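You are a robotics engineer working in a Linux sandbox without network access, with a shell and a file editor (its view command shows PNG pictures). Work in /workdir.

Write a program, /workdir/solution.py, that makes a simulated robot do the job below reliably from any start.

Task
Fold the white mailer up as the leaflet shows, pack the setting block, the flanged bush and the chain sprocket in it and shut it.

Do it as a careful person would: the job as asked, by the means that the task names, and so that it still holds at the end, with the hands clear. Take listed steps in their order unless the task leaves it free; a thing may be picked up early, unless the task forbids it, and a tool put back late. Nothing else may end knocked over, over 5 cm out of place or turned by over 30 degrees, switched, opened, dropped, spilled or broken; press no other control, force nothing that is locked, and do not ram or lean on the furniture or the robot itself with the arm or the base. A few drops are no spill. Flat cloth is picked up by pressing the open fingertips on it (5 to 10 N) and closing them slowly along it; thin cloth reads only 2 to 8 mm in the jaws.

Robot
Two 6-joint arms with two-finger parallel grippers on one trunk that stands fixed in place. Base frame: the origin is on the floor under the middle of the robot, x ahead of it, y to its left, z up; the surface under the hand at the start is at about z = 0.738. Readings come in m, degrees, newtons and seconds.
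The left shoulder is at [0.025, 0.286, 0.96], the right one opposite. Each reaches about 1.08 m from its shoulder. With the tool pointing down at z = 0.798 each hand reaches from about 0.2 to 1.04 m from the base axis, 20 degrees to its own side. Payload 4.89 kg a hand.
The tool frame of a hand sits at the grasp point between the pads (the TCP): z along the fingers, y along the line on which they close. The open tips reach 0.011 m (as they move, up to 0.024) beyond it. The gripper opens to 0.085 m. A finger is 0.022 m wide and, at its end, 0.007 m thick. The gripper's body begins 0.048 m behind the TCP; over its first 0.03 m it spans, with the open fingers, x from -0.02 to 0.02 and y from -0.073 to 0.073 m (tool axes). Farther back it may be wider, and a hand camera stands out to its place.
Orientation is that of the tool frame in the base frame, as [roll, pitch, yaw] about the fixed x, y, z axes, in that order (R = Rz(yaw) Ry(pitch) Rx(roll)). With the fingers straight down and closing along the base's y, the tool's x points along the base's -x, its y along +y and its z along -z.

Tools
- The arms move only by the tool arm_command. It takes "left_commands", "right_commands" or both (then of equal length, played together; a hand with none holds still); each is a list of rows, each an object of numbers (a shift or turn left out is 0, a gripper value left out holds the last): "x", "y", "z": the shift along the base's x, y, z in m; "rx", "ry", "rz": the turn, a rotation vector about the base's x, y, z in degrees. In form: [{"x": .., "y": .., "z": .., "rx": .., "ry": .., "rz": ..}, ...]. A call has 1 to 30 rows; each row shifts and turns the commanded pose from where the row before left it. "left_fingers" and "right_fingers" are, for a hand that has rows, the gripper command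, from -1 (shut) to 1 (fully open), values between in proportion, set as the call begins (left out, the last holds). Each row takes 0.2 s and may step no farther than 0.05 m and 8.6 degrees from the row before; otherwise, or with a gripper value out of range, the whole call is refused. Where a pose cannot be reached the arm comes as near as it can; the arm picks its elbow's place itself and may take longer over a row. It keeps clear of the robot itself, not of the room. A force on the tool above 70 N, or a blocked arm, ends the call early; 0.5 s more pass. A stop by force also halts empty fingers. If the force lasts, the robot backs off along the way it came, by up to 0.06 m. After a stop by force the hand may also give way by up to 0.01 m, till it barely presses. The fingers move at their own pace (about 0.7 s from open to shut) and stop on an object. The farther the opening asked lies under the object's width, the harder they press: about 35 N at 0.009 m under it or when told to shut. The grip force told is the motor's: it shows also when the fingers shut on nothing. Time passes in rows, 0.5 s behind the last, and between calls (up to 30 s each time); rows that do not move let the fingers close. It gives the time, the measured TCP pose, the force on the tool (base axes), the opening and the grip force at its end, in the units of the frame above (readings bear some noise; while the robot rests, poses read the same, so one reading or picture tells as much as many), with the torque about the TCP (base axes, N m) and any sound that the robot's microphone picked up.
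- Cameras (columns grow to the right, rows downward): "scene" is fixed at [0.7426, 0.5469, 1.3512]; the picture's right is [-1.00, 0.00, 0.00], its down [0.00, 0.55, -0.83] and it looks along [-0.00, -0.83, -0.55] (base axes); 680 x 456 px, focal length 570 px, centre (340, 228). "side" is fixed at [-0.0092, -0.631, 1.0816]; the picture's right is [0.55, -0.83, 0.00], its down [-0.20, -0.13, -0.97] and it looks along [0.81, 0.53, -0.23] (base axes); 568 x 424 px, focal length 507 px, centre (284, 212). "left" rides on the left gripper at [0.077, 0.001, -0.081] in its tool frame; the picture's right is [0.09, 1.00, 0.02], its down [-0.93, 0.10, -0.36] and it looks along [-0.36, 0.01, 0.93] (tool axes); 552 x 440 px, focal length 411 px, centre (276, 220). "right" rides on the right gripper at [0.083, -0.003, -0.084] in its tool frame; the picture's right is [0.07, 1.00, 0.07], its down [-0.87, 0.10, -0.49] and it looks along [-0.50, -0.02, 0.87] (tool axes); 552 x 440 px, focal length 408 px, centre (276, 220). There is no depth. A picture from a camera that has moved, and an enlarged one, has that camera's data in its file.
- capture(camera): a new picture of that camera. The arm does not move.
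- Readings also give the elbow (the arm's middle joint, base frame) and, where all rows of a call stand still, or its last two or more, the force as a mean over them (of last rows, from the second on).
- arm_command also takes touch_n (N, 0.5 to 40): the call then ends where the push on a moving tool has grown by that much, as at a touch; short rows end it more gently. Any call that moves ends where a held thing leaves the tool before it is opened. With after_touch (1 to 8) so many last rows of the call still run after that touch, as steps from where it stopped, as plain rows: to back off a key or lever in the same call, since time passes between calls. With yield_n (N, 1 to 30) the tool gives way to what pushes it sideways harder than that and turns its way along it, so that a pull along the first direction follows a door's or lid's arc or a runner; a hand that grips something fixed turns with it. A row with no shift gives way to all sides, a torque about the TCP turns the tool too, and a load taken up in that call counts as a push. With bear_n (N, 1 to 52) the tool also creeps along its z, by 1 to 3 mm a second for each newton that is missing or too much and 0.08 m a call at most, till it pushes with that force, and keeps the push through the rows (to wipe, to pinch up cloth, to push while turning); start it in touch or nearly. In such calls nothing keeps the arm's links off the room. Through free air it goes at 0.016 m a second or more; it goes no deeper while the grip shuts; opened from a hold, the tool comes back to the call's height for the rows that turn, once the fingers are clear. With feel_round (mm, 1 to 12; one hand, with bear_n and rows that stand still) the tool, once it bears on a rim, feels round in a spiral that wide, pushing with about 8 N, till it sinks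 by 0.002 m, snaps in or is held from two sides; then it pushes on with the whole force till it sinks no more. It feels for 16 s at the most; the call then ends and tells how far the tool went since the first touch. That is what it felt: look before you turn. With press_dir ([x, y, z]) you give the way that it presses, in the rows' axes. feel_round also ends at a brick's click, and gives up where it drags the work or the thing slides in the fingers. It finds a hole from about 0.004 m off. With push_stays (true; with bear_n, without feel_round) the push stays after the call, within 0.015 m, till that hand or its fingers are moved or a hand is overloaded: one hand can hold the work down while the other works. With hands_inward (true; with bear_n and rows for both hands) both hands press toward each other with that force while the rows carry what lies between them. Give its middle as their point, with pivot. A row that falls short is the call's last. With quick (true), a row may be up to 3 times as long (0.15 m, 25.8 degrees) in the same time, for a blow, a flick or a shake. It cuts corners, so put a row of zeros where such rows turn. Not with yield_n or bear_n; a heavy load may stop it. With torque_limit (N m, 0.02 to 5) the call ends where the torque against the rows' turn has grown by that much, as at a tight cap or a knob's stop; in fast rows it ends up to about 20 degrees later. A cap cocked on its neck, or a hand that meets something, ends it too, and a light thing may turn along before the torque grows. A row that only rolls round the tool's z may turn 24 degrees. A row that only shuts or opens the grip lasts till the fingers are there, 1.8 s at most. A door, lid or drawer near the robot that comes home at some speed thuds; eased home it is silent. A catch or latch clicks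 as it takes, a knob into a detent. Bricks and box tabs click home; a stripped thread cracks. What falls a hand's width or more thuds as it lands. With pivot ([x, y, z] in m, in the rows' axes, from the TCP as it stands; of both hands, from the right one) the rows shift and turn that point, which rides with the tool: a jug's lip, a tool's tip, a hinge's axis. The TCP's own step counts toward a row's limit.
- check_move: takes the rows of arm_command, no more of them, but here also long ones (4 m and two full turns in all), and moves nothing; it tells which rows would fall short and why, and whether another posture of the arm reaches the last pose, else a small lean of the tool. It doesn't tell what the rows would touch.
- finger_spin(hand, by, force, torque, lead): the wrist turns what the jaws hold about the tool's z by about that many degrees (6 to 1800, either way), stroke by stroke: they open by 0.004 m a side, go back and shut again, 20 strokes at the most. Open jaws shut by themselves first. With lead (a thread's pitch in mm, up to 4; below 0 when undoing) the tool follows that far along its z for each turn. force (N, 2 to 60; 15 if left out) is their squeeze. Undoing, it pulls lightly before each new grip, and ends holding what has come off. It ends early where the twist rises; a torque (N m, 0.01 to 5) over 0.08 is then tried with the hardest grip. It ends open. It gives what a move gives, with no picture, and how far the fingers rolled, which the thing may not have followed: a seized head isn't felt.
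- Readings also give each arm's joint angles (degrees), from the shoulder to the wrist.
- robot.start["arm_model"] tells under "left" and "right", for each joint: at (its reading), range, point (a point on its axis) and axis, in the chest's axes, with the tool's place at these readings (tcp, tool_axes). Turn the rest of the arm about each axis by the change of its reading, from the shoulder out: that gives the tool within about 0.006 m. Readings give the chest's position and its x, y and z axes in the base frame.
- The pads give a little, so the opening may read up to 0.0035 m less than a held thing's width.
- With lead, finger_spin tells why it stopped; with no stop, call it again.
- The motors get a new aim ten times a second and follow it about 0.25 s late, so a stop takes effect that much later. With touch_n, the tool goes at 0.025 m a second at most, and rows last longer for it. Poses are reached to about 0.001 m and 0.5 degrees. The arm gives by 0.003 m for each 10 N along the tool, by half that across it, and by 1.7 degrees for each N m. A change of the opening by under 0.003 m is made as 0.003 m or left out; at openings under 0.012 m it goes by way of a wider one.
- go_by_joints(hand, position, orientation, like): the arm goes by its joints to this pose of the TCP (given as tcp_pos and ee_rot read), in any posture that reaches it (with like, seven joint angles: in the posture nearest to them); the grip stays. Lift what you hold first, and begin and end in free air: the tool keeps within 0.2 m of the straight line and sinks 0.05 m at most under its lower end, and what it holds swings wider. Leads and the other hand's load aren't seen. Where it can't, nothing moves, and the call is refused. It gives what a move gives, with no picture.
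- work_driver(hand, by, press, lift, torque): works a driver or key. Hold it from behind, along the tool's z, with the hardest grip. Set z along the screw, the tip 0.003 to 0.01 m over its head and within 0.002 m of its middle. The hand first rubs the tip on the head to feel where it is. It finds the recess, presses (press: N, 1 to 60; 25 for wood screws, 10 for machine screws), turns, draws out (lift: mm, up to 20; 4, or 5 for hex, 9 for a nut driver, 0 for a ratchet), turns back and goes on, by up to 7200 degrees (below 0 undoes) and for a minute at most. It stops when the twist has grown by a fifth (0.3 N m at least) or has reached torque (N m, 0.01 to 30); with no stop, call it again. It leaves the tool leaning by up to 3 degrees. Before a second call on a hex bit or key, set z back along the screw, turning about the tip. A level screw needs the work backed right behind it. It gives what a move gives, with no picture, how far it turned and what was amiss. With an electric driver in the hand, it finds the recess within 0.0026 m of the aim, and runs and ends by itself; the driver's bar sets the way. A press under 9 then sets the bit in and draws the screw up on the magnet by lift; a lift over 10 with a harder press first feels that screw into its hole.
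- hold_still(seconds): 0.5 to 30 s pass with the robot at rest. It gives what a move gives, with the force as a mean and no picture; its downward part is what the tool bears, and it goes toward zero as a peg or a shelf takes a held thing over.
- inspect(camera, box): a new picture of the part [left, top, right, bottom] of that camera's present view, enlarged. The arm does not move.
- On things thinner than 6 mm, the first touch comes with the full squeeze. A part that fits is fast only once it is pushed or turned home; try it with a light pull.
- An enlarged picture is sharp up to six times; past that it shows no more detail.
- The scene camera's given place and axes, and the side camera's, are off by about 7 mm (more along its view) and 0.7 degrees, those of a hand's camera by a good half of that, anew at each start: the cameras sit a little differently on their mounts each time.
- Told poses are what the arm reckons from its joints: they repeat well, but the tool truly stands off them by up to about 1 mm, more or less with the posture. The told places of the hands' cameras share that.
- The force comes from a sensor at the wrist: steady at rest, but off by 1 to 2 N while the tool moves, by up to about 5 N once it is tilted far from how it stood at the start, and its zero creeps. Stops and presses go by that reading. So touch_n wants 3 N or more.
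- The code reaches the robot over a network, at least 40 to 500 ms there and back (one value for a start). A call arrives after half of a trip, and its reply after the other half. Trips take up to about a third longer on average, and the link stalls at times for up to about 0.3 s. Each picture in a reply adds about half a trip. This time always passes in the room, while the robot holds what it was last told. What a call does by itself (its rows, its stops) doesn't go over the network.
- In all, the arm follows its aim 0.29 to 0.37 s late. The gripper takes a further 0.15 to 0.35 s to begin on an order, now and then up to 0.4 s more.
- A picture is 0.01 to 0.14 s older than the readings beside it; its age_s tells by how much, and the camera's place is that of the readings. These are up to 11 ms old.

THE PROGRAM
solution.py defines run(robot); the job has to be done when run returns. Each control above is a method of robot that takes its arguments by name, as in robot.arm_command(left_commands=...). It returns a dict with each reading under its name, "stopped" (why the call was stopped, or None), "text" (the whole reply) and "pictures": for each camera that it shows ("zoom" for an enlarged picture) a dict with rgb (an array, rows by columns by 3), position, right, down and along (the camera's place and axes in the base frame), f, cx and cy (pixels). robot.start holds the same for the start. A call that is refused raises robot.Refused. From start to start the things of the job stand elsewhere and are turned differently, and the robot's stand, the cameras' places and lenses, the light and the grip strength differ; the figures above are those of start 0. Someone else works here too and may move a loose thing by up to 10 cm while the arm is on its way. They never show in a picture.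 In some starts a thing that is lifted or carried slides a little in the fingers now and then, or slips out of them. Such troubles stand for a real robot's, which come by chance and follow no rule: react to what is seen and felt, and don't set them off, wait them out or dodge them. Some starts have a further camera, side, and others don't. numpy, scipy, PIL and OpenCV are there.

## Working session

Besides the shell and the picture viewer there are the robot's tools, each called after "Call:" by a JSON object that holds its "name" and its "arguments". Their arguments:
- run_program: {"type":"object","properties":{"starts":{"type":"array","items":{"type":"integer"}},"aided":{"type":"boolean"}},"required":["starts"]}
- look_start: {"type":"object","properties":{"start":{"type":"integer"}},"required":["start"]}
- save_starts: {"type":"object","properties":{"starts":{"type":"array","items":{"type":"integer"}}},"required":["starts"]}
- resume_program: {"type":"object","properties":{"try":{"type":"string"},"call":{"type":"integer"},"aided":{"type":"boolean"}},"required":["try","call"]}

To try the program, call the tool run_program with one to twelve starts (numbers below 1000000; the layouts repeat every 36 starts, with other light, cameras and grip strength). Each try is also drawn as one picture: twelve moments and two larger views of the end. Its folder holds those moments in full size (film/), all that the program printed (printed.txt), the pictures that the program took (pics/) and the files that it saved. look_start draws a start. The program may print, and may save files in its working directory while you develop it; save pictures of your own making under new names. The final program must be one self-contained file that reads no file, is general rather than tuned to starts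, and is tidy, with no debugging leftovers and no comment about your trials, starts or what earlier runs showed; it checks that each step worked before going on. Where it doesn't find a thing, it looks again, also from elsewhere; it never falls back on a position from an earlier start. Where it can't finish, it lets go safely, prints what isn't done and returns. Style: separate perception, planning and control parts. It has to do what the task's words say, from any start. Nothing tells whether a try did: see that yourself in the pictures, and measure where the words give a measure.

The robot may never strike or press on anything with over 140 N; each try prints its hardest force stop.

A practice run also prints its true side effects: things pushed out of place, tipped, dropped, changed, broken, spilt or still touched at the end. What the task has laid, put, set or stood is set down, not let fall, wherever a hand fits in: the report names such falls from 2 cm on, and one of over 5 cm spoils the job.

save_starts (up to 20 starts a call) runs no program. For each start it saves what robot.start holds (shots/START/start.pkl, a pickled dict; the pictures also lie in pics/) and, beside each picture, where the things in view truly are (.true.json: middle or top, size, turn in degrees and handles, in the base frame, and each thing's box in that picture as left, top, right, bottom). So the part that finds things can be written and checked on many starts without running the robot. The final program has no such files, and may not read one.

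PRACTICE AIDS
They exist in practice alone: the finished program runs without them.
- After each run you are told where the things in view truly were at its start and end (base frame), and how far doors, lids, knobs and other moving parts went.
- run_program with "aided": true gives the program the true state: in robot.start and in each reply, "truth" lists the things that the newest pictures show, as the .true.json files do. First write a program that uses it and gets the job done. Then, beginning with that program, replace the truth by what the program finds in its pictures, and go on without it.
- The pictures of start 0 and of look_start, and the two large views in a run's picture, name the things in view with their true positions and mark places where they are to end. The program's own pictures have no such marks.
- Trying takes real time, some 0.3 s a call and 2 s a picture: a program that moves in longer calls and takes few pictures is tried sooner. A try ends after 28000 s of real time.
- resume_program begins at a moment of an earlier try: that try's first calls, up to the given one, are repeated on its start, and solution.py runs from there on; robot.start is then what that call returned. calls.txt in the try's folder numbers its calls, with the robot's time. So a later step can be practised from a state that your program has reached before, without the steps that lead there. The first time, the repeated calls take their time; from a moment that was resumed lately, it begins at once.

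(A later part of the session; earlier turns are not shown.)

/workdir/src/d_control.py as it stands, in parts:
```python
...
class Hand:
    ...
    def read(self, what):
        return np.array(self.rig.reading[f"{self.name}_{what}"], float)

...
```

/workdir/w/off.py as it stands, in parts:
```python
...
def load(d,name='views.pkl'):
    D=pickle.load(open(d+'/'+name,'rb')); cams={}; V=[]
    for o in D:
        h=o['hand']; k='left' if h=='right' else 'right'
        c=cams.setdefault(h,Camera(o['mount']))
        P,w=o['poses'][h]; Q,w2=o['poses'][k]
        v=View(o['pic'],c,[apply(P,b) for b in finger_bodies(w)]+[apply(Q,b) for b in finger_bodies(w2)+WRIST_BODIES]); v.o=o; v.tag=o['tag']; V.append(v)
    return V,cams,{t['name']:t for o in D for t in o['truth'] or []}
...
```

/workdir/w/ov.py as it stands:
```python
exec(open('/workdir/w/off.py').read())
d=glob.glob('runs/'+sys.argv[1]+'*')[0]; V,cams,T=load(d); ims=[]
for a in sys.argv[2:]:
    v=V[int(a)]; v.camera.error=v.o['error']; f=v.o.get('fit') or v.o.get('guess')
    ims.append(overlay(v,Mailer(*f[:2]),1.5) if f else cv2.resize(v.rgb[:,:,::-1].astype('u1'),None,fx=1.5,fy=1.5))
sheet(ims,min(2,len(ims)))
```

```bash
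cd /workdir; sed -n 222,318p runs/072_start440/log.txt | cut -c1-170 | grep -v " observe "; python w/ov.py 072_start440 52 53 54 55
```

```text
   233 540.4 hold_ears r [79.9  6.3 21.4] e[-0.1 -1.3 -0.4] F[ 0.2 -1.2 -0.4] w36.0
   234 541.3 hold_ears r [79.8  8.  22.4] e[-0.2  0.4  0.6] F[ 0.6 -1.4 -0.8] w36.0
   235 542.9 hold_ears r [79.8  8.  22.3] e[-0.2  0.4  0.5] F[ 0.4 -1.5 -0.9] w2.8
SEE #47 call 239 agr 0.97 [608.3   1.4 731.4] -80.2 front=82 back=75
   240 550.6 square_walls r [78.2  8.9 22.2] e[-0.2  0.5  3.9] F[ 0.5 -2.   5.7] w2.8
   241 551.8 square_walls r [77.9  8.7 21.9] e[-0.5  0.3  7. ] F[ 1.  -4.9 12.5] w2.8
   242 553.0 square_walls r [78.3  8.4 21.4] e[-0.1  0.   9.8] F[ 0.5 -6.2 17.6] w2.8
   243 554.1 square_walls r [78.2  7.9 19.6] e[-0.2 -0.5 11. ] F[ 1.1 -9.1 21. ] w2.8
   244 555.2 square_walls r [78.1  7.  17.7] e[-0.2 -1.4 11.4] F[  0.4 -10.4  20.3] w2.8
   245 556.4 square_walls r [77.8  7.4 15.4] e[-0.6 -1.  10.4] F[ 1.4 -9.2 18.1] w2.8
   246 557.3 square_walls r [78.2  8.7 15.6] e[-0.2  0.4  1.2] F[ 0.4 -2.   0.7] w2.8
SEE #49 call 250 agr 0.97 [611.4   2.1 731.4] -79.9 front=88 back=84
   251 565.1 square_walls r [78.3  4.9 15.4] e[-0.3 -0.   1.7] F[ 0.3 -1.5  2. ] w2.8
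   252 566.2 square_walls r [78.3  4.9 15.2] e[-0.3 -0.   2. ] F[ 0.2 -1.8  4. ] w2.8
   253 567.4 square_walls r [78.3  4.9 15.2] e[-0.3 -0.   2.5] F[ 0.7 -1.8  4.3] w2.8
   254 568.5 square_walls r [78.3  4.9 15.2] e[-0.3 -0.   3. ] F[ 0.7 -1.9  4.3] w2.8
   255 569.6 square_walls r [78.4  4.7 14.9] e[-0.1 -0.2  3.2] F[ 0.5 -1.9  6.4] w2.8
   256 570.8 square_walls r [78.4  4.7 14.9] e[-0.1 -0.2  3.5] F[ 0.4 -2.9  6.2] w2.8
   257 571.9 square_walls r [78.4  4.7 14.9] e[-0.1 -0.2  3.9] F[ 0.5 -3.3  6.3] w2.8
   258 573.1 square_walls r [78.3  4.7 14.7] e[-0.2 -0.2  4. ] F[ 0.6 -2.3  8.4] w2.8
   259 574.0 square_walls r [78.4  4.7 14.8] e[-0.2 -0.2  1.1] F[ 0.5 -1.3  2.9] w2.8
SEE #51 call 263 agr 0.97 [610.4   2.3 731.4] -80.2 front=88 back=85
   264 584.6 lift_side l [-210.7  -37.    24.2] e[ 0.3  0.5 -0.1] F[ 0.7 -0.1 -3.3] w0.0
   265 587.2 lift_side touch_n l [-210.4  -37.5  -17.8] e[ 0.6 -0.1 -0.1] F[ 0.6  1.  -2.4] w0.0
   266 591.1 lift_side l [-132.4   -7.1   71.3] e[0.3 0.4 0.2] F[-0.3  0.1 -3.2] w0.0
   267 592.9 roll_over l [-132.7   -7.3   71. ] e[-0.   0.2 -0.1] F[-0.3  0.8 -3.6] w50.0
   268 597.8 roll_over l [-83.9  -6.5  22.8] e[0.5 0.9 0.5] F[2.  0.1 3.8] w50.4
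   269 599.5 seat_tab l [-79.5  -5.7  19.7] e[0.5 0.3 0.7] F[ 1.7 -0.1  3.6] w30.8
   270 601.3 seat_tab l [-79.7  -5.6  21.3] e[0.3 0.5 1.3] F[ 0.9 -1.9  6.4] w9.2
   271 603.0 seat_tab l [-79.7  -5.7  21.4] e[ 0.3  0.4 -0.6] F[ 0.8 -0.1  0.5] w9.2
   272 604.2 seat_tab l [-79.7  -5.7  21.4] e[0.3 0.4 1. ] F[ 0.5 -0.2  3.6] w9.2
   273 605.3 seat_tab l [-79.7  -5.7  21.3] e[0.3 0.4 2.5] F[-0.2 -1.   7.8] w9.2
   274 606.5 seat_tab l [-79.7  -5.6  21.3] e[0.3 0.5 4.1] F[-0.7 -1.5 10.4] w9.2
   275 607.6 seat_tab l [-79.6  -5.6  21.3] e[0.4 0.4 5.6] F[-1.3 -2.3 14.6] w9.2
   276 608.7 seat_tab l [-79.6  -5.6  21.3] e[0.4 0.4 7.2] F[-2.  -2.7 17.4] w9.2
   277 609.9 seat_tab l [-79.5  -5.4  21.3] e[0.5 0.6 8.7] F[-2.7 -3.  21.7] w9.2
   278 611.0 seat_tab l [-79.4  -5.3  21.3] e[ 0.6  0.7 10.3] F[-2.4 -3.6 22.7] w9.2
   279 612.1 seat_tab l [-79.2  -5.3  21.2] e[ 0.8  0.7 11.8] F[-4.2 -7.2 28.3] w9.2
   280 613.3 seat_tab l [-79.2  -5.2  21.2] e[ 0.8  0.8 13.2] F[-1.5 -3.9 28.7] w9.2
   281 614.4 seat_tab l [-79.1  -4.9  21.1] e[ 0.9  1.1 14.6] F[-1.9 -6.1 31.6] w9.2
   282 615.6 seat_tab l [-79.1  -5.   20.9] e[ 0.9  1.1 15.8] F[-2.6 -6.1 35.1] w9.2
   283 616.5 seat_tab l [-79.5  -5.3  20.9] e[0.5 0.7 1. ] F[ 1.  -0.4  2.9] w9.2
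   284 618.2 seat_tab l [-79.7  -5.6  19.6] e[ 0.3  0.4 -0.3] F[ 0.5 -0.2  0.6] w60.1
   285 619.6 seat_tab l [-79.9  -5.4  80.2] e[0.1 0.6 0.2] F[ 0.6 -0.   0.3] w60.1
SEE #53 call 289 agr 0.73 [611.2   2.6 731.4] -80.2 front=87 back=85
   290 634.9 click_home l [-77.3  -6.7  99.5] e[ 0.7 -0.7  0. ] F[-0.  -0.2  1. ] w0.0
   291 636.1 click_home l [-78.2  -5.7  58.5] e[-0.2  0.3 -0.5] F[ 0.6 -0.5  0.6] w0.0
   292 638.4 click_home bear_n l [-76.6  -5.3  53.3] e[ 1.5  0.7 -5.7] F[-1.1 -4.6 24.6] w0.0 !! heard: click
   293 639.6 click_home l [-78.1  -5.4  83.1] e[ -1.5  -0.1 -10.2] F[ 0.5 -0.1  0.2] w0.0
   294 641.3 roll_sides l [-80.6  -6.6  74.9] e[-0.6 -0.6 -0.1] F[ 0.5 -0.2  0.7] w30.0
   295 642.6 roll_sides l [-79.3  -5.6  24.2] e[0.7 0.4 0.2] F[ 0.7 -0.9  0.6] w30.0
   296 644.0 roll_sides l [-79.2  -5.6  24.2] e[0.8 0.4 0.2] F[ 0.4 -0.8  1.7] w9.7
   297 645.9 roll_sides bear_n l [-79.3  -5.6  24.2] e[0.8 0.4 0.2] F[-1.5 -2.7 12.2] w9.7
   298 647.3 roll_sides r [78.9  5.8 14.8] e[-0.2  0.4  1. ] F[ 0.9 -0.8 -0.5] w24.8
   299 648.2 roll_sides r [79.   5.5 29.5] e[ 0.  -0.3 -0.2] F[ 0.9 -0.9 -0.6] w24.8
   300 649.4 roll_sides r [ 79. -29.  78.] e[-0.1 -0.6 -0.6] F[ 0.4 -1.  -0.3] w24.8
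SEE #55 call 304 agr 0.75 [606.9   2.6 731.4] -79.9 front=82 back=95
   305 661.5 lift_side r [210.8 -34.7  24.2] e[-0.2  0.7 -0. ] F[-0.8  2.  -1.4] w0.0
   306 664.0 lift_side touch_n r [210.9 -34.3 -18.2] e[-0.1  1.2 -0.4] F[-0.3  1.9 -1.1] w0.0
   307 667.9 lift_side r [132.3  -6.8  71.4] e[-0.4  0.8  0.3] F[ 0.8  1.5 -2.5] w0.0
   308 669.5 roll_over r [132.4  -7.   71.5] e[-0.3  0.6  0.4] F[ 0.6  1.9 -1.6] w50.4
   309 674.4 roll_over r [83.7 -6.7 22.7] e[-0.8  0.7  0.4] F[-1.9  0.7  2.4] w50.8
   310 676.2 seat_tab r [79.  -5.9 20.3] e[-1.   0.1  1.4] F[-3.2 -1.2  4.8] w30.4
   311 677.9 seat_tab r [81.1 -5.4 21.7] e[1.1 0.6 1.7] F[1.8 0.2 4.9] w9.2
   312 679.6 seat_tab r [80.8 -5.4 21.5] e[ 0.8  0.6 -0.5] F[ 2.6  0.9 -0.1] w9.2
   313 680.8 seat_tab r [80.5 -5.4 21.3] e[0.5 0.6 0.9] F[ 3.1  0.2 -0.1] w9.2
   314 681.9 seat_tab r [80.5 -5.2 21.1] e[0.5 0.8 2.2] F[ 1.6 -1.1  6.8] w9.2
   315 683.1 seat_tab r [80.4 -4.9 20.9] e[0.4 1.1 3.5] F[ 3.7 -0.4  8.5] w9.2
   316 684.2 seat_tab r [80.3 -4.5 20.8] e[0.3 1.5 4.6] F[2.  0.4 8.9] w9.2
   317 685.3 seat_tab r [80.4 -4.2 20.5] e[0.4 1.8 5.6] F[ 2.3  0.9 12.7] w9.2
   318 686.5 seat_tab r [80.3 -4.2 20.4] e[0.4 1.8 6.6] F[ 2.7 -1.6 14.9] w9.2
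   319 687.6 seat_tab r [80.4 -4.5 19.6] e[0.4 1.5 6.9] F[ 2.1 -2.  14.4] w9.2
   320 688.8 seat_tab r [80.3 -4.4 19.5] e[0.3 1.6 7.5] F[ 2.2 -1.1 16.6] w9.2
   321 689.9 seat_tab r [80.3 -4.5 19.3] e[0.3 1.6 8. ] F[ 2.6 -1.6 18.2] w9.2
   322 691.0 seat_tab r [80.3 -4.4 19.2] e[0.3 1.6 8.4] F[ 2.6 -1.5 19.1] w9.2
   323 692.2 seat_tab r [80.4 -4.4 19.3] e[0.4 1.6 9.1] F[ 2.6 -0.5 17.6] w9.2
   324 693.3 seat_tab r [80.4 -4.5 19. ] e[0.4 1.5 9.4] F[ 2.6 -0.9 18.8] w9.2
   325 694.4 seat_tab r [80.2 -4.6 18.3] e[0.2 1.4 9.1] F[ 2.8 -1.1 19. ] w9.2
   326 695.4 seat_tab r [80.2 -4.9 18.2] e[0.2 1.1 0.9] F[1.5 3.2 2.6] w9.2
   327 697.1 seat_tab r [80.  -5.5 17. ] e[-0.   0.5 -0.4] F[ 0.3 -0.5  0.3] w60.8
   328 698.4 seat_tab r [80.2 -5.3 79.9] e[ 0.2  0.7 -0.1] F[ 0.3 -0.3 -0.4] w60.8
SEE #57 call 332 agr 0.99 [606.2   1.8 731.4] -80.5 front=88 back=91
   333 708.7 click_home r [78.6 -6.3 99.8] e[ 0.6 -0.3  0.3] F[0.9 0.4 0.1] w0.0
   334 709.9 click_home r [77.3 -6.1 58.1] e[-0.7 -0.1 -0.9] F[ 0.6 -0.   0.5] w0.0
   335 712.2 click_home bear_n r [76.9 -6.4 53.5] e[-1.1 -0.4 -5.6] F[ 0.1 -4.6 24. ] w0.0 !! heard: click
```

View /workdir/w/a.png

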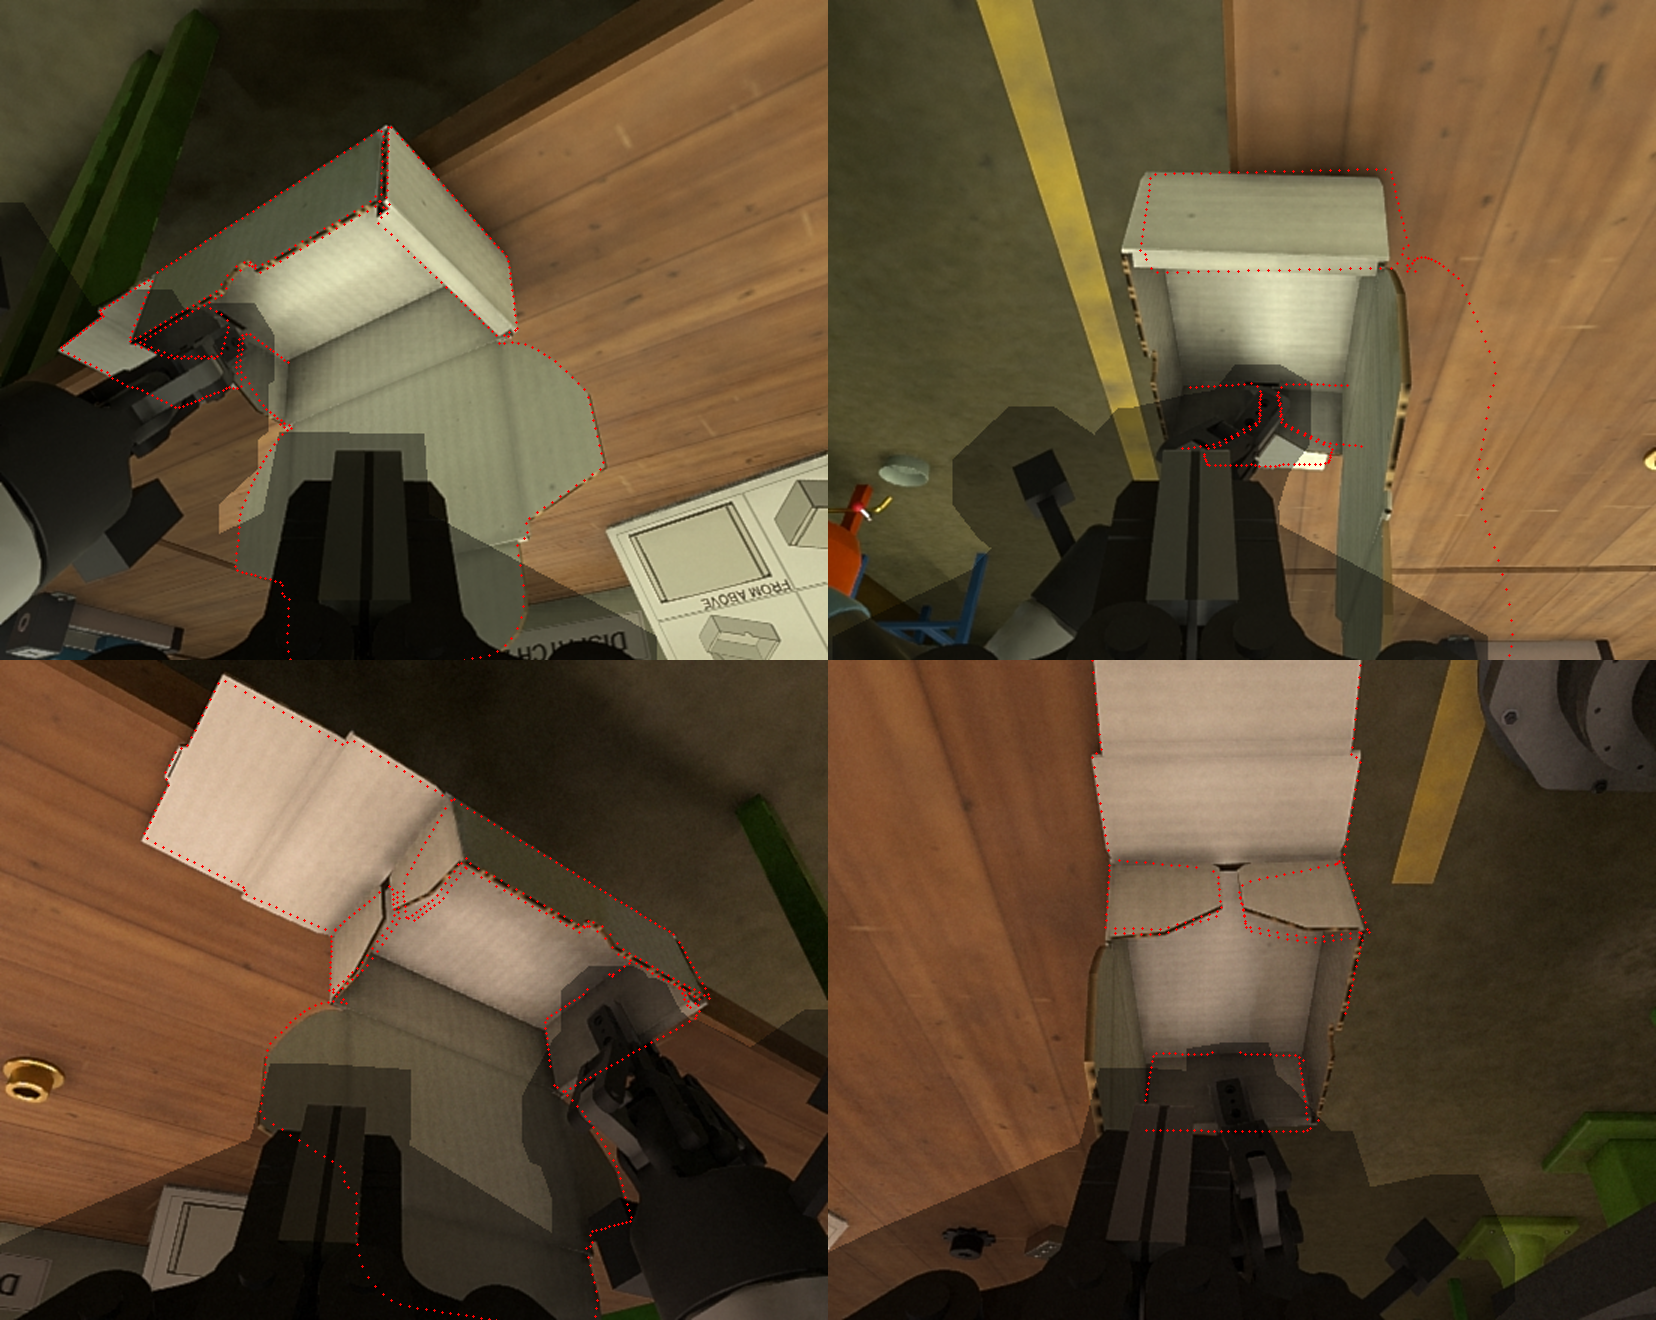

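```bash
cd /workdir; grep -E "^ +(28[4-9]|30[0-4]|33[5-9]|34[0-4]) " runs/072_start440/log.txt | cut -c1-190; python - <<'E'
import pickle,numpy as np
np.set_printoptions(precision=2,suppress=True)
D=pickle.load(open('runs/072_start440/views.pkl','rb'))
for i in (50,51,52,53): print(i,D[i]['call'],D[i]['pic'].get('age_s'),D[i]['poses']['right'][0][:3,3],D[i]['poses']['right'][0][:3,2],D[i]['poses']['right'][1])
E
for d in runs/059_* runs/060_* runs/068_* runs/072_*; do grep SEE $d/log.txt | awk -v d=$d '$6<0.83{print d,$0}' | cut -c6-170; done
```

```text
   284 618.2 seat_tab l [-79.7  -5.6  19.6] e[ 0.3  0.4 -0.3] F[ 0.5 -0.2  0.6] w60.1
   285 619.6 seat_tab l [-79.9  -5.4  80.2] e[0.1 0.6 0.2] F[ 0.6 -0.   0.3] w60.1
   286 621.8 observe l [-121.8 -101.9  200.6] e[ 0.6  0.2 -0.1] F[ 0.7  0.9 -1. ] w0.0
   288 625.0 observe l [-155.7  -19.2  187.3] e[-0.6  0.1 -0. ] F[ 0.  -0.4 -1. ] w0.0
   300 649.4 roll_sides r [ 79. -29.  78.] e[-0.1 -0.6 -0.6] F[ 0.4 -1.  -0.3] w24.8
   301 651.5 observe r [141.5 -83.6 193.8] e[0.4 0.1 0.6] F[ 0.1  0.5 -0.7] w0.0
   303 654.7 observe r [150.6   6.1 179.5] e[-0.  -0.4 -0.3] F[-0.4  1.1 -0.3] w0.0
   335 712.2 click_home bear_n r [76.9 -6.4 53.5] e[-1.1 -0.4 -5.6] F[ 0.1 -4.6 24. ] w0.0 !! heard: click
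   336 713.3 click_home r [76.9 -6.3 82.9] e[  0.1   0.1 -10.5] F[-0.   0.4 -0.2] w0.0
   337 715.5 roll_sides r [226.7  -5.9 183.5] e[-0.2  0.5 -9.8] F[-0.4  0.3 -0.2] w0.0
   338 717.4 roll_sides bear_n l [-79.1  -1.1  21.3] e[ 0.1 -0.2 -2.9] F[-0.6 -0.6  3. ] w9.7
   339 719.4 roll_sides l [-79.3  63.7  21.6] e[-0.2 -0.2  0.3] F[-0.1 -1.7  3.4] w9.7
   340 720.7 roll_sides l [-79.5  -1.3  21.1] e[-0.4 -0.1 -0.2] F[ 0.3 -0.2  0.3] w30.4
   341 722.0 roll_sides l [-79.7  -1.4 100.8] e[-0.2 -0.2  0.1] F[1.2 0.2 0.1] w30.4
   342 725.4 rest l [-433.9  -79.5  334.9] e[ 0.5 -0.5 -0.1] F[ 0.6 -0.8  0.3] w0.0
   343 728.2 rest r [ 409.7 -220.8  335. ] e[0.1 0.  0. ] F[0.2 0.7 0.5] w0.0
   344 731.2 observe l [-122.2 -103.2  200.3] e[ 0.2 -1.1 -0.5] F[ 0.1  1.  -1.1] w0.0
50 261 0.035 [629.88 -74.54 746.24] [ 0.57  0.1  -0.82] 2.8
51 263 0.035 [629.65 -74.55 746.31] [ 0.57  0.1  -0.82] 2.8
52 287 0.027 [629.75 -74.57 746.14] [ 0.56  0.1  -0.82] 2.8
53 289 0.05 [629.82 -74.82 746.12] [ 0.56  0.1  -0.82] 2.8
059_start49 SEE #83 call 463 agr 0.78 [700.3   8.  740.8] -86.2 lid=82 flap=80 lwing=94 rwing=93
059_start49 SEE #86 call 475 agr 0.82 [699.7   8.  740.8] -86.2 lid=92 flap=89 lwing=94 rwing=93
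060_start52 SEE #53 call 258 agr 0.78 [616.8  -3.  745.2] -98.4 front=79 back=79
060_start66 SEE #54 call 311 agr 0.82 [606.    2.1 744.7] -74.2 front=84 back=89
060_start66 SEE #56 call 326 agr 0.80 [604.9   2.2 744.7] -73.6 front=83 back=91
060_start67 SEE #89 call 499 agr 0.80 [669.2  -4.1 747. ] -92.0 lid=83 flap=81 lwing=94 rwing=92
060_start68 SEE #90 call 506 agr 0.79 [700.3  16.8 745.7] -79.1 lid=3 flap=44 lwing=95 rwing=94
060_start68 SEE #93 call 521 agr 0.75 [700.3  16.9 745.7] -79.2 lid=5 flap=42 lwing=95 rwing=94
060_start68 SEE #96 call 536 agr 0.75 [699.6  16.5 745.7] -79.0 lid=5 flap=42 lwing=95 rwing=94
060_start68 SEE #99 call 551 agr 0.75 [699.   16.6 745.7] -78.7 lid=5 flap=41 lwing=95 rwing=93
060_start68 SEE #102 call 566 agr 0.75 [698.3  16.7 745.7] -78.4 lid=5 flap=38 lwing=95 rwing=93
060_start68 SEE #105 call 581 agr 0.74 [697.5  16.7 745.7] -78.0 lid=6 flap=36 lwing=95 rwing=94
060_start68 SEE #108 call 596 agr 0.77 [697.4  16.7 745.7] -78.0 lid=6 flap=36 lwing=95 rwing=94
060_start68 SEE #111 call 611 agr 0.78 [696.9  16.7 745.7] -77.8 lid=6 flap=36 lwing=95 rwing=93
068_start207 SEE #55 call 317 agr 0.82 [640.8   0.5 748.2] -88.0 err [-0.8  0.1 -0.3] 0.0 front=88/89 back=89/88
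068_start224 SEE #55 call 323 agr 0.82 [610.3   4.5 731.7] -80.1 err [-1.3  1.2  0.2] -0.1 front=89/90 back=88/88
072_start440 SEE #53 call 289 agr 0.73 [611.2   2.6 731.4] -80.2 front=87 back=85
072_start440 SEE #55 call 304 agr 0.75 [606.9   2.6 731.4] -79.9 front=82 back=95
072_start449 SEE #56 call 325 agr 0.82 [589.7  -0.8 737.7] -91.6 front=86 back=90
```

```bash
cd /workdir; grep -h "left the tool" runs/0[4-7]*/log.txt | awk '{print $3}' | sort | uniq -c; grep -l "left the tool" runs/0[5-7]*/log.txt | wc -l; ls runs/0[5-7]*/log.txt | wc -l; grep "left the tool" runs/07*/log.txt | cut -c1-260 | head; echo; for d in runs/059_* runs/060_* runs/068_* runs/072_*; do grep -c "carry_in\|set_down" $d/log.txt; done | tr '\n' ' '; cat src/b3_things.py
```

```text
      4 carry_in
      1 park
4
78
runs/072_start439/log.txt:   387 987.6 carry_in r [213.  267.7  39.7] e[-2.   0.4  0.3] F[-0.5 -0.5 -1.2] w0.0 !! stopped in row 1 (right hand): the held thing left the tool; the commanded pose is now the measured one

27 38 38 0 32 32 32 33 32 5 37 33 42 33 33 33 37 32 32 37 37 37 36 37 32 33 42 33 33 32 32 38 5 40 33 32 32 32 42 42 36 33 33 32 27 39 42 32 # ---- the bench -----------------------------------------------------------------------

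def disc(radius):
    return cv2.getStructuringElement(cv2.MORPH_ELLIPSE, (2 * int(radius) + 1,) * 2)


def tones(shades):
    """Brightness and two hues, scaled so that the wood varies alike in all three."""
    return shades @ np.array([(1, 1, 1), (22.2, -22.2, 0), (2.8, 2.8, -5.6)]).T


def woodenness(view, shades, _seen):
    off, floor = (tones(other - view.camera.wood)
                  for other in (blur(shades, 0.7), view.camera.floor))
    short_of_floor = (0.6 * floor - off) @ unit(floor)
    return np.clip(np.minimum(2.6 - np.linalg.norm(off, axis=2), 0.5 + short_of_floor), 0, 1)


def rise_to_wood(view, shades, _seen):
    """How sharply something darker gives way to wood, going away from the robot."""
    return np.gradient(np.clip(shades[..., 0] - view.camera.wood[0], -0.45, -0.05), axis=1)


class Bench:
    """The wooden top round the blank, with its frame.

    `room` tells how far points are from where the top ends or something large stands on it,
    `bare` how far from anything that is neither wood nor the blank.
    """

    def __init__(self, views, blank):
        self.chart = chart = Chart((350, -900), (1300, 900), 2.5)
        z = blank[2, 3]
        card = chart.fill(apply(blank, at_height(BLANK, 0)))
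        covered = cv2.dilate(card, disc(4)) > 0
        ring = (cv2.dilate(card, disc(24)) > 0) & ~covered
        sights = {camera: chart.mosaic([view for view in views if view.camera is camera], z,
                                       lambda view, shades, seen: shades)
                  for camera in {view.camera for view in views}}
        for camera, (shades, seen) in sights.items():
            camera.wood = np.median(shades[ring & seen], 0)
        self.frame = self.front_edge(views, covered, z)
        depth = self.depth_of(at_height(chart.places, z))
        for camera, (shades, seen) in sights.items():
            camera.floor = np.median(shades[(depth < -10) & seen], 0)
        wood = ((chart.mosaic(views, z, woodenness)[0][..., 0] > 0.52) | covered) & (depth > 0)
        wood = cv2.morphologyEx(wood.astype("u1"), cv2.MORPH_OPEN, disc(3))
        top = cv2.morphologyEx(wood, cv2.MORPH_CLOSE, disc(2))
        outlines, _ = cv2.findContours(top, cv2.RETR_EXTERNAL, cv2.CHAIN_APPROX_SIMPLE)
        top = cv2.drawContours(top * 0, [max(outlines, key=cv2.contourArea)], 0, 1, cv2.FILLED)
        self.room = Region(chart, cv2.morphologyEx(top, cv2.MORPH_CLOSE, disc(20)))
        self.bare = Region(chart, top & wood)

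    def front_edge(self, views, covered, z):
        """The line on which the views agree; marks on the floor lie elsewhere in each of them."""
        rises = sum(self.chart.mosaic([view], z, rise_to_wood)[0][..., 0] for view in views)
        rises, lines = blur(rises * ~covered, 0.8), []
        xs, ys = np.meshgrid(np.arange(400.0, 900.0), np.arange(-550.0, 551.0, 5.0))
        for yaw in steps(-30, 30, 0.1):
            places = np.stack([xs - ys * np.tan(np.radians(yaw)), ys], -1)
            support = sample(rises, self.chart.pixels(places)).mean(0)
            lines.append((support.max(), xs[0, np.argmax(support)], yaw))
        support, x, yaw = max(lines)
        if support < 0.08:
            raise Trouble("the bench's front edge is not seen")
        return level(x, 0, z, yaw - 90)

    def depth_of(self, points):
        return apply(inverse(self.frame), points)[..., 1]


# ---- the parts -----------------------------------------------------------------------

def circle(radius, z, centre=(0, 0)):
    return at_height(np.stack(cos_sin(np.arange(0, 360, 10.0)), 1) * radius + centre, z)


def balanced(plus, minus):
    return plus / plus.sum() - minus / minus.sum()


class Part:
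    """One of the things to pack. A kind of part tells what marks it out in a picture."""

    name, radius, grip_width, yaws, least_score = "", 0.0, 0.0, (0,), 0.0
    height = plane = 19.5

    def __init__(self):
        self.frame, self.size, self.packed = None, 1.0, False

    @property
    def place(self):
        return self.frame[:3, 3]

    def match(self, views, chart, z, allowed, variants, eye):
        """The best (score, x, y, yaw, size, height), for a part seen from `eye` relative to it."""
        features, _ = chart.mosaic(views, z + self.plane,
                                   lambda *picture: self.feature(*picture, chart.cell))
        half = chart.cell * round(48 / chart.cell)
        patch, found = Chart((-half, -half), (half + 0.1, half + 0.1), chart.cell), []
        for yaw, size, height in variants:
            def draw(*outlines):
                points = apply(turn(Z, yaw), np.vstack(outlines) * (size, size, 1)) - eye
                points = eye + points * (self.plane - eye[2]) / points[:, 2:]
                return patch.fill(cv2.convexHull(points[:, :2].astype("f4"))[:, 0])
            kernels = np.atleast_3d(self.pattern(draw, height, chart.cell))
            score = sum(correlate(features[..., k], kernels[..., k])
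                        for k in range(kernels.shape[2]))
            found.append((*peak(chart, score * allowed), yaw, size, height))
        return max(found)

    def find(self, views, bench, others, reach=None, strictness=1.0):
        """Look for the part, all over the bench or within reach of where it last was."""
        z = bench.frame[2, 3]
        if reach is None:
            chart, eye = Chart((450, -750), (1200, 750), 1.5), Z * 1e5
        else:
            chart = Chart(self.place[:2] - reach - 45, self.place[:2] + reach + 45, 1.0)
            eye = views[0].eye - self.place
        allowed = bench.room(chart.places) > -10
        allowed &= bench.depth_of(at_height(chart.places, z)) < 560
        for other in others:
            if other is not self and other.frame is not None:
                allowed &= np.linalg.norm(chart.places - other.place[:2], axis=2) > 33
        variants = itertools.product(self.yaws, (0.96, 1.04), [self.height])
        score, x, y, yaw, size, _ = self.match(views, chart, z, allowed, variants, eye)
        if reach is not None:
            yaws = yaw + np.arange(-6, 7, 2) if len(self.yaws) > 1 else self.yaws
            chart = Chart((x - 55, y - 55), (x + 55, y + 55), 0.5)
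            score, x, y, yaw, size, _ = self.match(
                views, chart, z, np.linalg.norm(chart.places - (x, y), axis=2) < 12,
                itertools.product(yaws, (0.92, 0.96, 1.0, 1.04, 1.08), (18, self.height, 21)),
                views[0].eye - (x, y, z))
        if score < self.least_score * (0.6 if reach is None else strictness):
            return False
        self.frame, self.size = level(x, y, z, yaw), size
        return True


class Sprocket(Part):
    """A black toothed disc under a hub."""

    name, radius, grip_width, least_score = "chain sprocket", 24.5, 30.0, 0.6
    plane = 8.0

    @staticmethod
    def feature(view, shades, _seen, _cell):
        return np.clip((view.camera.wood[0] - shades[..., 0] - 0.3) / 0.4, 0, 1)

    @staticmethod
    def pattern(draw, height, cell):
        body = draw(circle(22.5, 0), circle(22.5, 4)) | draw(circle(15, 0), circle(15, height))
        return balanced(body, cv2.dilate(body, disc(9 / cell)) - body)


class Block(Part):
    """A steel block with six holes."""

    name, radius, grip_width, least_score = "setting block", 34.0, 56.0, 0.36
    yaws, width = range(0, 180, 10), 38.0

    @staticmethod
    def feature(_view, shades, seen, cell):
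        return np.clip(contrast(shades.mean(2), seen, 4 / cell), -0.4, 0.3)

    def pattern(self, draw, _height, _cell):
        holes = sum(draw(circle(3.8, self.height, (x, y))) for x in (-17, 0, 17) for y in (-9, 9))
        return balanced(draw(corners((-26, 26), (-17, 17), [self.height])) - holes, holes)


class Bush(Part):
    """A brass tube on a flange: of the wood's colour, so it is told by its round edges."""

    name, radius, grip_width, least_score = "flanged bush", 20.0, 28.0, 0.42

    @staticmethod
    def slopes(image, sigma):
        """Per pixel, the squared slope times the cosine and sine of twice its bearing."""
        dy, dx = np.gradient(np.atleast_3d(blur(image, sigma)), axis=(0, 1))
        return np.stack([(dx * dx - dy * dy).sum(2), (2 * dx * dy).sum(2)], 2)

    def feature(self, _view, shades, _seen, cell):
        slopes = self.slopes(shades, 0.7 / cell) / cell ** 2
        return slopes / (np.linalg.norm(slopes, axis=2, keepdims=True) + 0.08 ** 2)

    def pattern(self, draw, height, cell):
        tube = cv2.dilate(draw(circle(14, 3), circle(14, height)), disc(2 / cell))
        flange, rim, bore = (self.slopes(draw(circle(radius, z)), 0.8 / cell)
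                             for radius, z in ((20, 3), (14, height), (9, height)))
        edges = flange * (1 - tube[..., None]) + rim + 2 * bore
        return edges / np.linalg.norm(edges, axis=2).sum()
```

```bash
cd /workdir; for f in $(grep -l "left the tool" runs/0[4-7]*/log.txt); do echo == $f; grep -B4 -A7 "left the tool" $f | cut -c1-150; cat $(dirname $f)/printed.txt; done
```

```text
== runs/055_start4/log.txt
PART #22 flanged bush True 0.82 [680.5 271.  730.2] 0 0.96 err [-0.5  0. ]
   82 148.3 approach l [147.9 181.4  32.6] e[-0.4 -0.2 -0.3] F[-0.4 -0.1  0.1] w49.3
   83 150.2 take touch_n l [147.2 180.6   7.9] e[-0.6  0.3 -0.1] F[-0.3 -0.4  0.3] w49.3
   84 151.8 take l [147.7 180.6   7.6] e[-0.1  0.3 -0.4] F[-0.2 -0.5 -0.2] w28.0
   85 153.0 park l [147.6 180.7  37.4] e[-0.2  0.4 -0.5] F[-0.  -0.4 -0.2] w0.0 !! stopped in row 1 (left hand): the held thing left the tool; the com
   86 154.2 lose l [147.7 180.8  77.4] e[0.1 0.1 0.1] F[ 0.1 -0.3 -0.6] w0.0
   87 155.4 locate l [147.9 181.   99.9] e[0.1 0.2 0.2] F[ 0.4 -0.2 -0.5] w0.0
   88 156.9 locate l [153.5 185.6 157.2] e[ 0.1 -0.  -0.4] F[-0.  -0.3 -0.5] w0.0
PART #23 flanged bush True 0.8 [680.5 271.  730.2] 0 0.96 err [0.5 0. ]
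   90 159.7 observe l [ 26.3  92.9 301.3] e[-0.  -0.4  0.1] F[-0.  -0.4 -0.4] w0.0
SEE #24 call 91 agr 1.00 [867.8 130.9 730.2] 92.5 err [-0.1  0.8 -0.3] -0.5
   92 162.4 approach l [148.9 185.8 118. ] e[-0.4  0.2  0.5] F[-0.  -0.6 -0.3] w48.8
at call 330 ['roll_sides', 'roll_side']
Stopped: a side wall's tab did not click home. Not done: roll the side walls over the ears; pack the parts; fold the lid's wings and flap; shut the lid.
== runs/060_start70/log.txt
   361 819.2 approach l [-276.2  180.6   32.5] e[-0.4 -0.5  0.1] F[-0.4 -0.8 -0.2] w54.9
   362 821.1 take touch_n l [-274.5  189.1    9.7] e[ 0.5 -0.5  0.7] F[-0.4 -0.9  0. ] w54.9
   363 823.5 take l [-274.6  189.2    9.8] e[ 0.4 -0.4  0.8] F[-0.1 -0.8 -0.1] w30.4
   364 824.5 carry_in l [-275.2  189.1   38.6] e[-0.2 -0.5 -0.4] F[-0.1 -0.3 -2.1] w30.4
   365 826.5 carry_in l [-214.9    2.    40.2] e[0.1 0.7 1.2] F[-0.4 -0.2 -0.9] w16.4 !! stopped in row 7 (left hand): the held thing left the tool; t
   366 827.7 lose l [-214.9    1.7   79.7] e[ 0.  -0.2 -0.4] F[-0.5  0.1 -1.2] w0.0
   367 829.6 look_for l [-214.9    2.   239.7] e[-0.   0.2  0.7] F[ 0.2 -0.5 -1. ] w0.0
   368 831.5 look_for l [-220.   -20.7  238.4] e[-0.3 -0.2 -0.6] F[ 0.1 -0.4 -0.7] w0.0
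   369 832.8 look_for l [-219.8  -20.6  203.6] e[-0.1 -0.1  0.2] F[ 0.1 -0.2 -0.6] w0.0
PART #62 chain sprocket True 0.9 [758.2 213.7 737.3] 0 1.08
   371 835.5 check_packed l [ -4.  -22.1 206.5] e[-0.   0.4 -0.1] F[-0.2 -0.3 -0.9] w0.0
PART #63 chain sprocket True 0.5 [757.2 201.2 737.3] 0 0.92
--
   416 907.1 approach r [407.  143.1  33.2] e[-0.  -0.2  0.4] F[0.2 0.3 0.7] w48.9
   417 909.0 take touch_n r [406.1 151.4   9. ] e[-0.  -0.3 -0.4] F[0.4 0.1 0.7] w48.9
   418 911.1 take r [406.1 151.3   8.9] e[-0.  -0.4 -0.5] F[0.6 0.1 0.5] w28.3
   419 912.2 carry_in r [406.3 151.4  39.4] e[ 0.2 -0.3  0.1] F[ 0.5  0.2 -0.3] w28.3
   420 913.9 carry_in r [262.5  42.3  39.3] e[47.9 36.5 -0.2] F[1.1 0.5 0.5] w0.0 !! stopped in row 5 (right hand): the held thing left the tool; the 
   421 915.2 lose r [262.3  41.6  79.8] e[-0.2 -0.7  0.7] F[0.1 0.3 0.5] w0.0
   422 917.1 look_for r [262.   41.4 238.9] e[-0.3 -0.1 -0.1] F[ 0.2 -0.3  0.7] w0.0
   423 919.4 look_for r [264.9  10.5 239.1] e[0.3 0.6 0. ] F[0.4 0.7 0. ] w0.0
   424 920.9 look_for r [264.4   9.5 191.4] e[-0.2 -0.4  0.1] F[ 1.2 -0.1  1.1] w0.0
PART #76 flanged bush True 0.81 [ 740.6 -373.8  737.3] 0 1.0
   426 924.3 check_packed r [ -3.5 -32.2 193.7] e[-0.1 -0.4 -0.5] F[0.9 0.7 0.2] w0.0
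PART #77 flanged bush False 0.0
The mailer is folded, packed and shut.
== runs/068_start288/log.txt
   376 785.0 approach r [456.5 176.3  32.6] e[ 0.3  0.4 -0. ] F[ 1.1  0.3 -0.8] w52.7
   377 786.7 take touch_n r [455.8 184.3   9.4] e[0.5 0.  0.1] F[ 1.5  1.7 -0.1] w52.7
   378 788.5 take r [456.  184.5   9.2] e[ 0.7  0.2 -0.1] F[1.4 0.8 0.2] w27.9
   379 789.4 carry_in r [455.9 184.6  38.5] e[ 0.6  0.3 -0.7] F[ 0.5  1.3 -2. ] w27.9
   380 791.2 carry_in r [294.5  60.9  40.1] e[80.2 60.2  0.9] F[ 1.4  1.2 -0.6] w0.0 !! stopped in row 7 (right hand): the held thing left the tool; t
   381 792.4 lose r [294.5  60.8  80.4] e[-0.  -0.1  0.4] F[ 1.5  1.1 -0.4] w0.0
   382 794.1 look_for r [294.   60.6 238.8] e[-0.5 -0.2 -0.1] F[ 1.3  1.6 -0.8] w0.0
   383 795.9 look_for r [306.2  33.3 238.4] e[ 0.6  0.3 -0.5] F[ 0.6 -0.1 -0.2] w0.0
   384 797.1 look_for r [305.1  33.  196.3] e[-0.4 -0.   0.3] F[0.8 0.9 0. ] w0.0
PART #65 chain sprocket True 0.92 [ 709.8 -381.2  737.8] 0 1.04 err [-0.2  0.8]
   386 800.1 check_packed r [  4.9 -29.7 198.4] e[-0.  -0.4 -0.8] F[ 1.1 -0.3 -0.1] w0.0
PART #66 chain sprocket False 0.0
The mailer is folded, packed and shut.
== runs/072_start439/log.txt
   383 980.9 approach r [213.9 258.7  33.2] e[-0.2 -0.2  0.3] F[-0.9 -1.5 -0.7] w50.0
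   384 983.1 take touch_n r [212.7 267.8   9.7] e[-0.   0.5  0.2] F[-0.5 -1.7 -0.9] w50.0
   385 985.1 take r [212.7 267.8   9.7] e[-0.   0.5  0.2] F[-0.6 -1.6 -0.9] w28.9
   386 986.5 carry_in r [212.8 267.7  40.2] e[0.1 0.4 0.8] F[-0.4 -1.  -0.9] w28.9
   387 987.6 carry_in r [213.  267.7  39.7] e[-2.   0.4  0.3] F[-0.5 -0.5 -1.2] w0.0 !! stopped in row 1 (right hand): the held thing left the tool; t
   388 989.4 lose r [213.  267.5  79.2] e[-0.  -0.3 -0.4] F[-0.4 -1.3 -1.1] w0.0
   389 991.6 look_for r [212.9 267.6 240.1] e[-0.1  0.2  0.6] F[-0.7 -0.9 -1. ] w0.0
   390 993.4 look_for r [221.5 197.  240.2] e[ 0.2 -0.1  0.6] F[-0.4 -0.4 -0.6] w0.0
   391 995.2 look_for r [221.6 197.1 180.4] e[ 0.3  0.  -0.1] F[-0.3 -0.4 -0.6] w0.0
PART #68 flanged bush True [ 969.  -182.2  745.3] 0 0.96
   393 999.1 check_packed r [  2.4 -38.  191.7] e[-0.6 -0.  -0.5] F[ 0.5  0.7 -0.9] w0.0
PART #69 flanged bush True [ 966.5 -182.2  745.3] 0 0.96
The mailer is folded, packed and shut.
```

```bash
cd /workdir; cat > w/seat.py <<'E'
import glob,re,sys,numpy as np,collections
np.set_printoptions(precision=1,suppress=True,linewidth=170)
S={'chain sprocket':(-33,19),'flanged bush':(30,24),'setting block':(13,-23)}; R=collections.defaultdict(list)
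for pat in sys.argv[1:]:
  for f in sorted(glob.glob(f'runs/{pat}*/log.txt')):
    L=open(f).read().split('\n')
    for i,l in enumerate(L):
        if l.startswith('SEE'):
            m=re.search(r'\[(.*?)\] (\S+)',l); P=np.array(m[1].split(),float); a=float(m[2])
        if l.startswith('PART') and 'check_packed' in L[i-1] and 'True' in l:
            n=' '.join(l.split()[2:4]); m=re.search(r'\[(.*?)\] (\S+)',l); p=np.array(m[1].split(),float)-P; c,s=np.cos(np.radians(a)),np.sin(np.radians(a))
            d=np.array([c*p[0]+s*p[1],-s*p[0]+c*p[1]])-S[n]; y=(float(m[2])-a+90)%180-90 if 'block' in n else 0
            if np.abs(d).max()<50: R[n].append([*d,y])
            if np.abs(d).max()>3.5: print(f,n,d,y)
for n,r in R.items(): r=np.array(r); print(n,len(r),r.mean(0),r.std(0),r.min(0),r.max(0))
E
python w/seat.py 059 060 068 072
```

```text
runs/059_start49/log.txt chain sprocket [-2.3  4.3] 0
runs/059_start53/log.txt chain sprocket [-3.7  2.1] 0
runs/059_start56/log.txt chain sprocket [-1.5  5.9] 0
runs/059_start59/log.txt chain sprocket [-0.7  5.3] 0
runs/060_start61/log.txt chain sprocket [-3.5  3.9] 0
runs/060_start64/log.txt chain sprocket [-1.5  4.4] 0
runs/060_start67/log.txt chain sprocket [-0.7  3.7] 0
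runs/060_start68/log.txt chain sprocket [-3.8  2.2] 0
runs/060_start70/log.txt chain sprocket [-187.6   37.8] 0
runs/068_start201/log.txt chain sprocket [-3.1  6.4] 0
runs/068_start207/log.txt chain sprocket [-1.5  4.1] 0
runs/068_start224/log.txt chain sprocket [-2.5  4. ] 0
runs/068_start226/log.txt chain sprocket [-3.2  6.6] 0
runs/068_start288/log.txt chain sprocket [-3.7  2.3] 0
runs/068_start298/log.txt chain sprocket [-3.8  1.8] 0
runs/072_start436/log.txt chain sprocket [-3.   4.2] 0
runs/072_start439/log.txt flanged bush [183.8 237.7] 0
runs/072_start440/log.txt chain sprocket [-2.3  5.5] 0
runs/072_start442/log.txt chain sprocket [-4.6  0.8] 0
runs/072_start443/log.txt chain sprocket [-1.1  3.8] 0
chain sprocket 45 [-2.4  3.   0. ] [1.  1.4 0. ] [-4.6  0.7  0. ] [-0.5  6.6  0. ]
flanged bush 45 [0.4 0.7 0. ] [0.7 1.  0. ] [-1.  -1.6  0. ] [2.3 2.6 0. ]
setting block 45 [0.2 1.  0.2] [0.5 0.7 0.8] [-0.8 -0.7 -1.8] [1.4 2.6 1.4]
```

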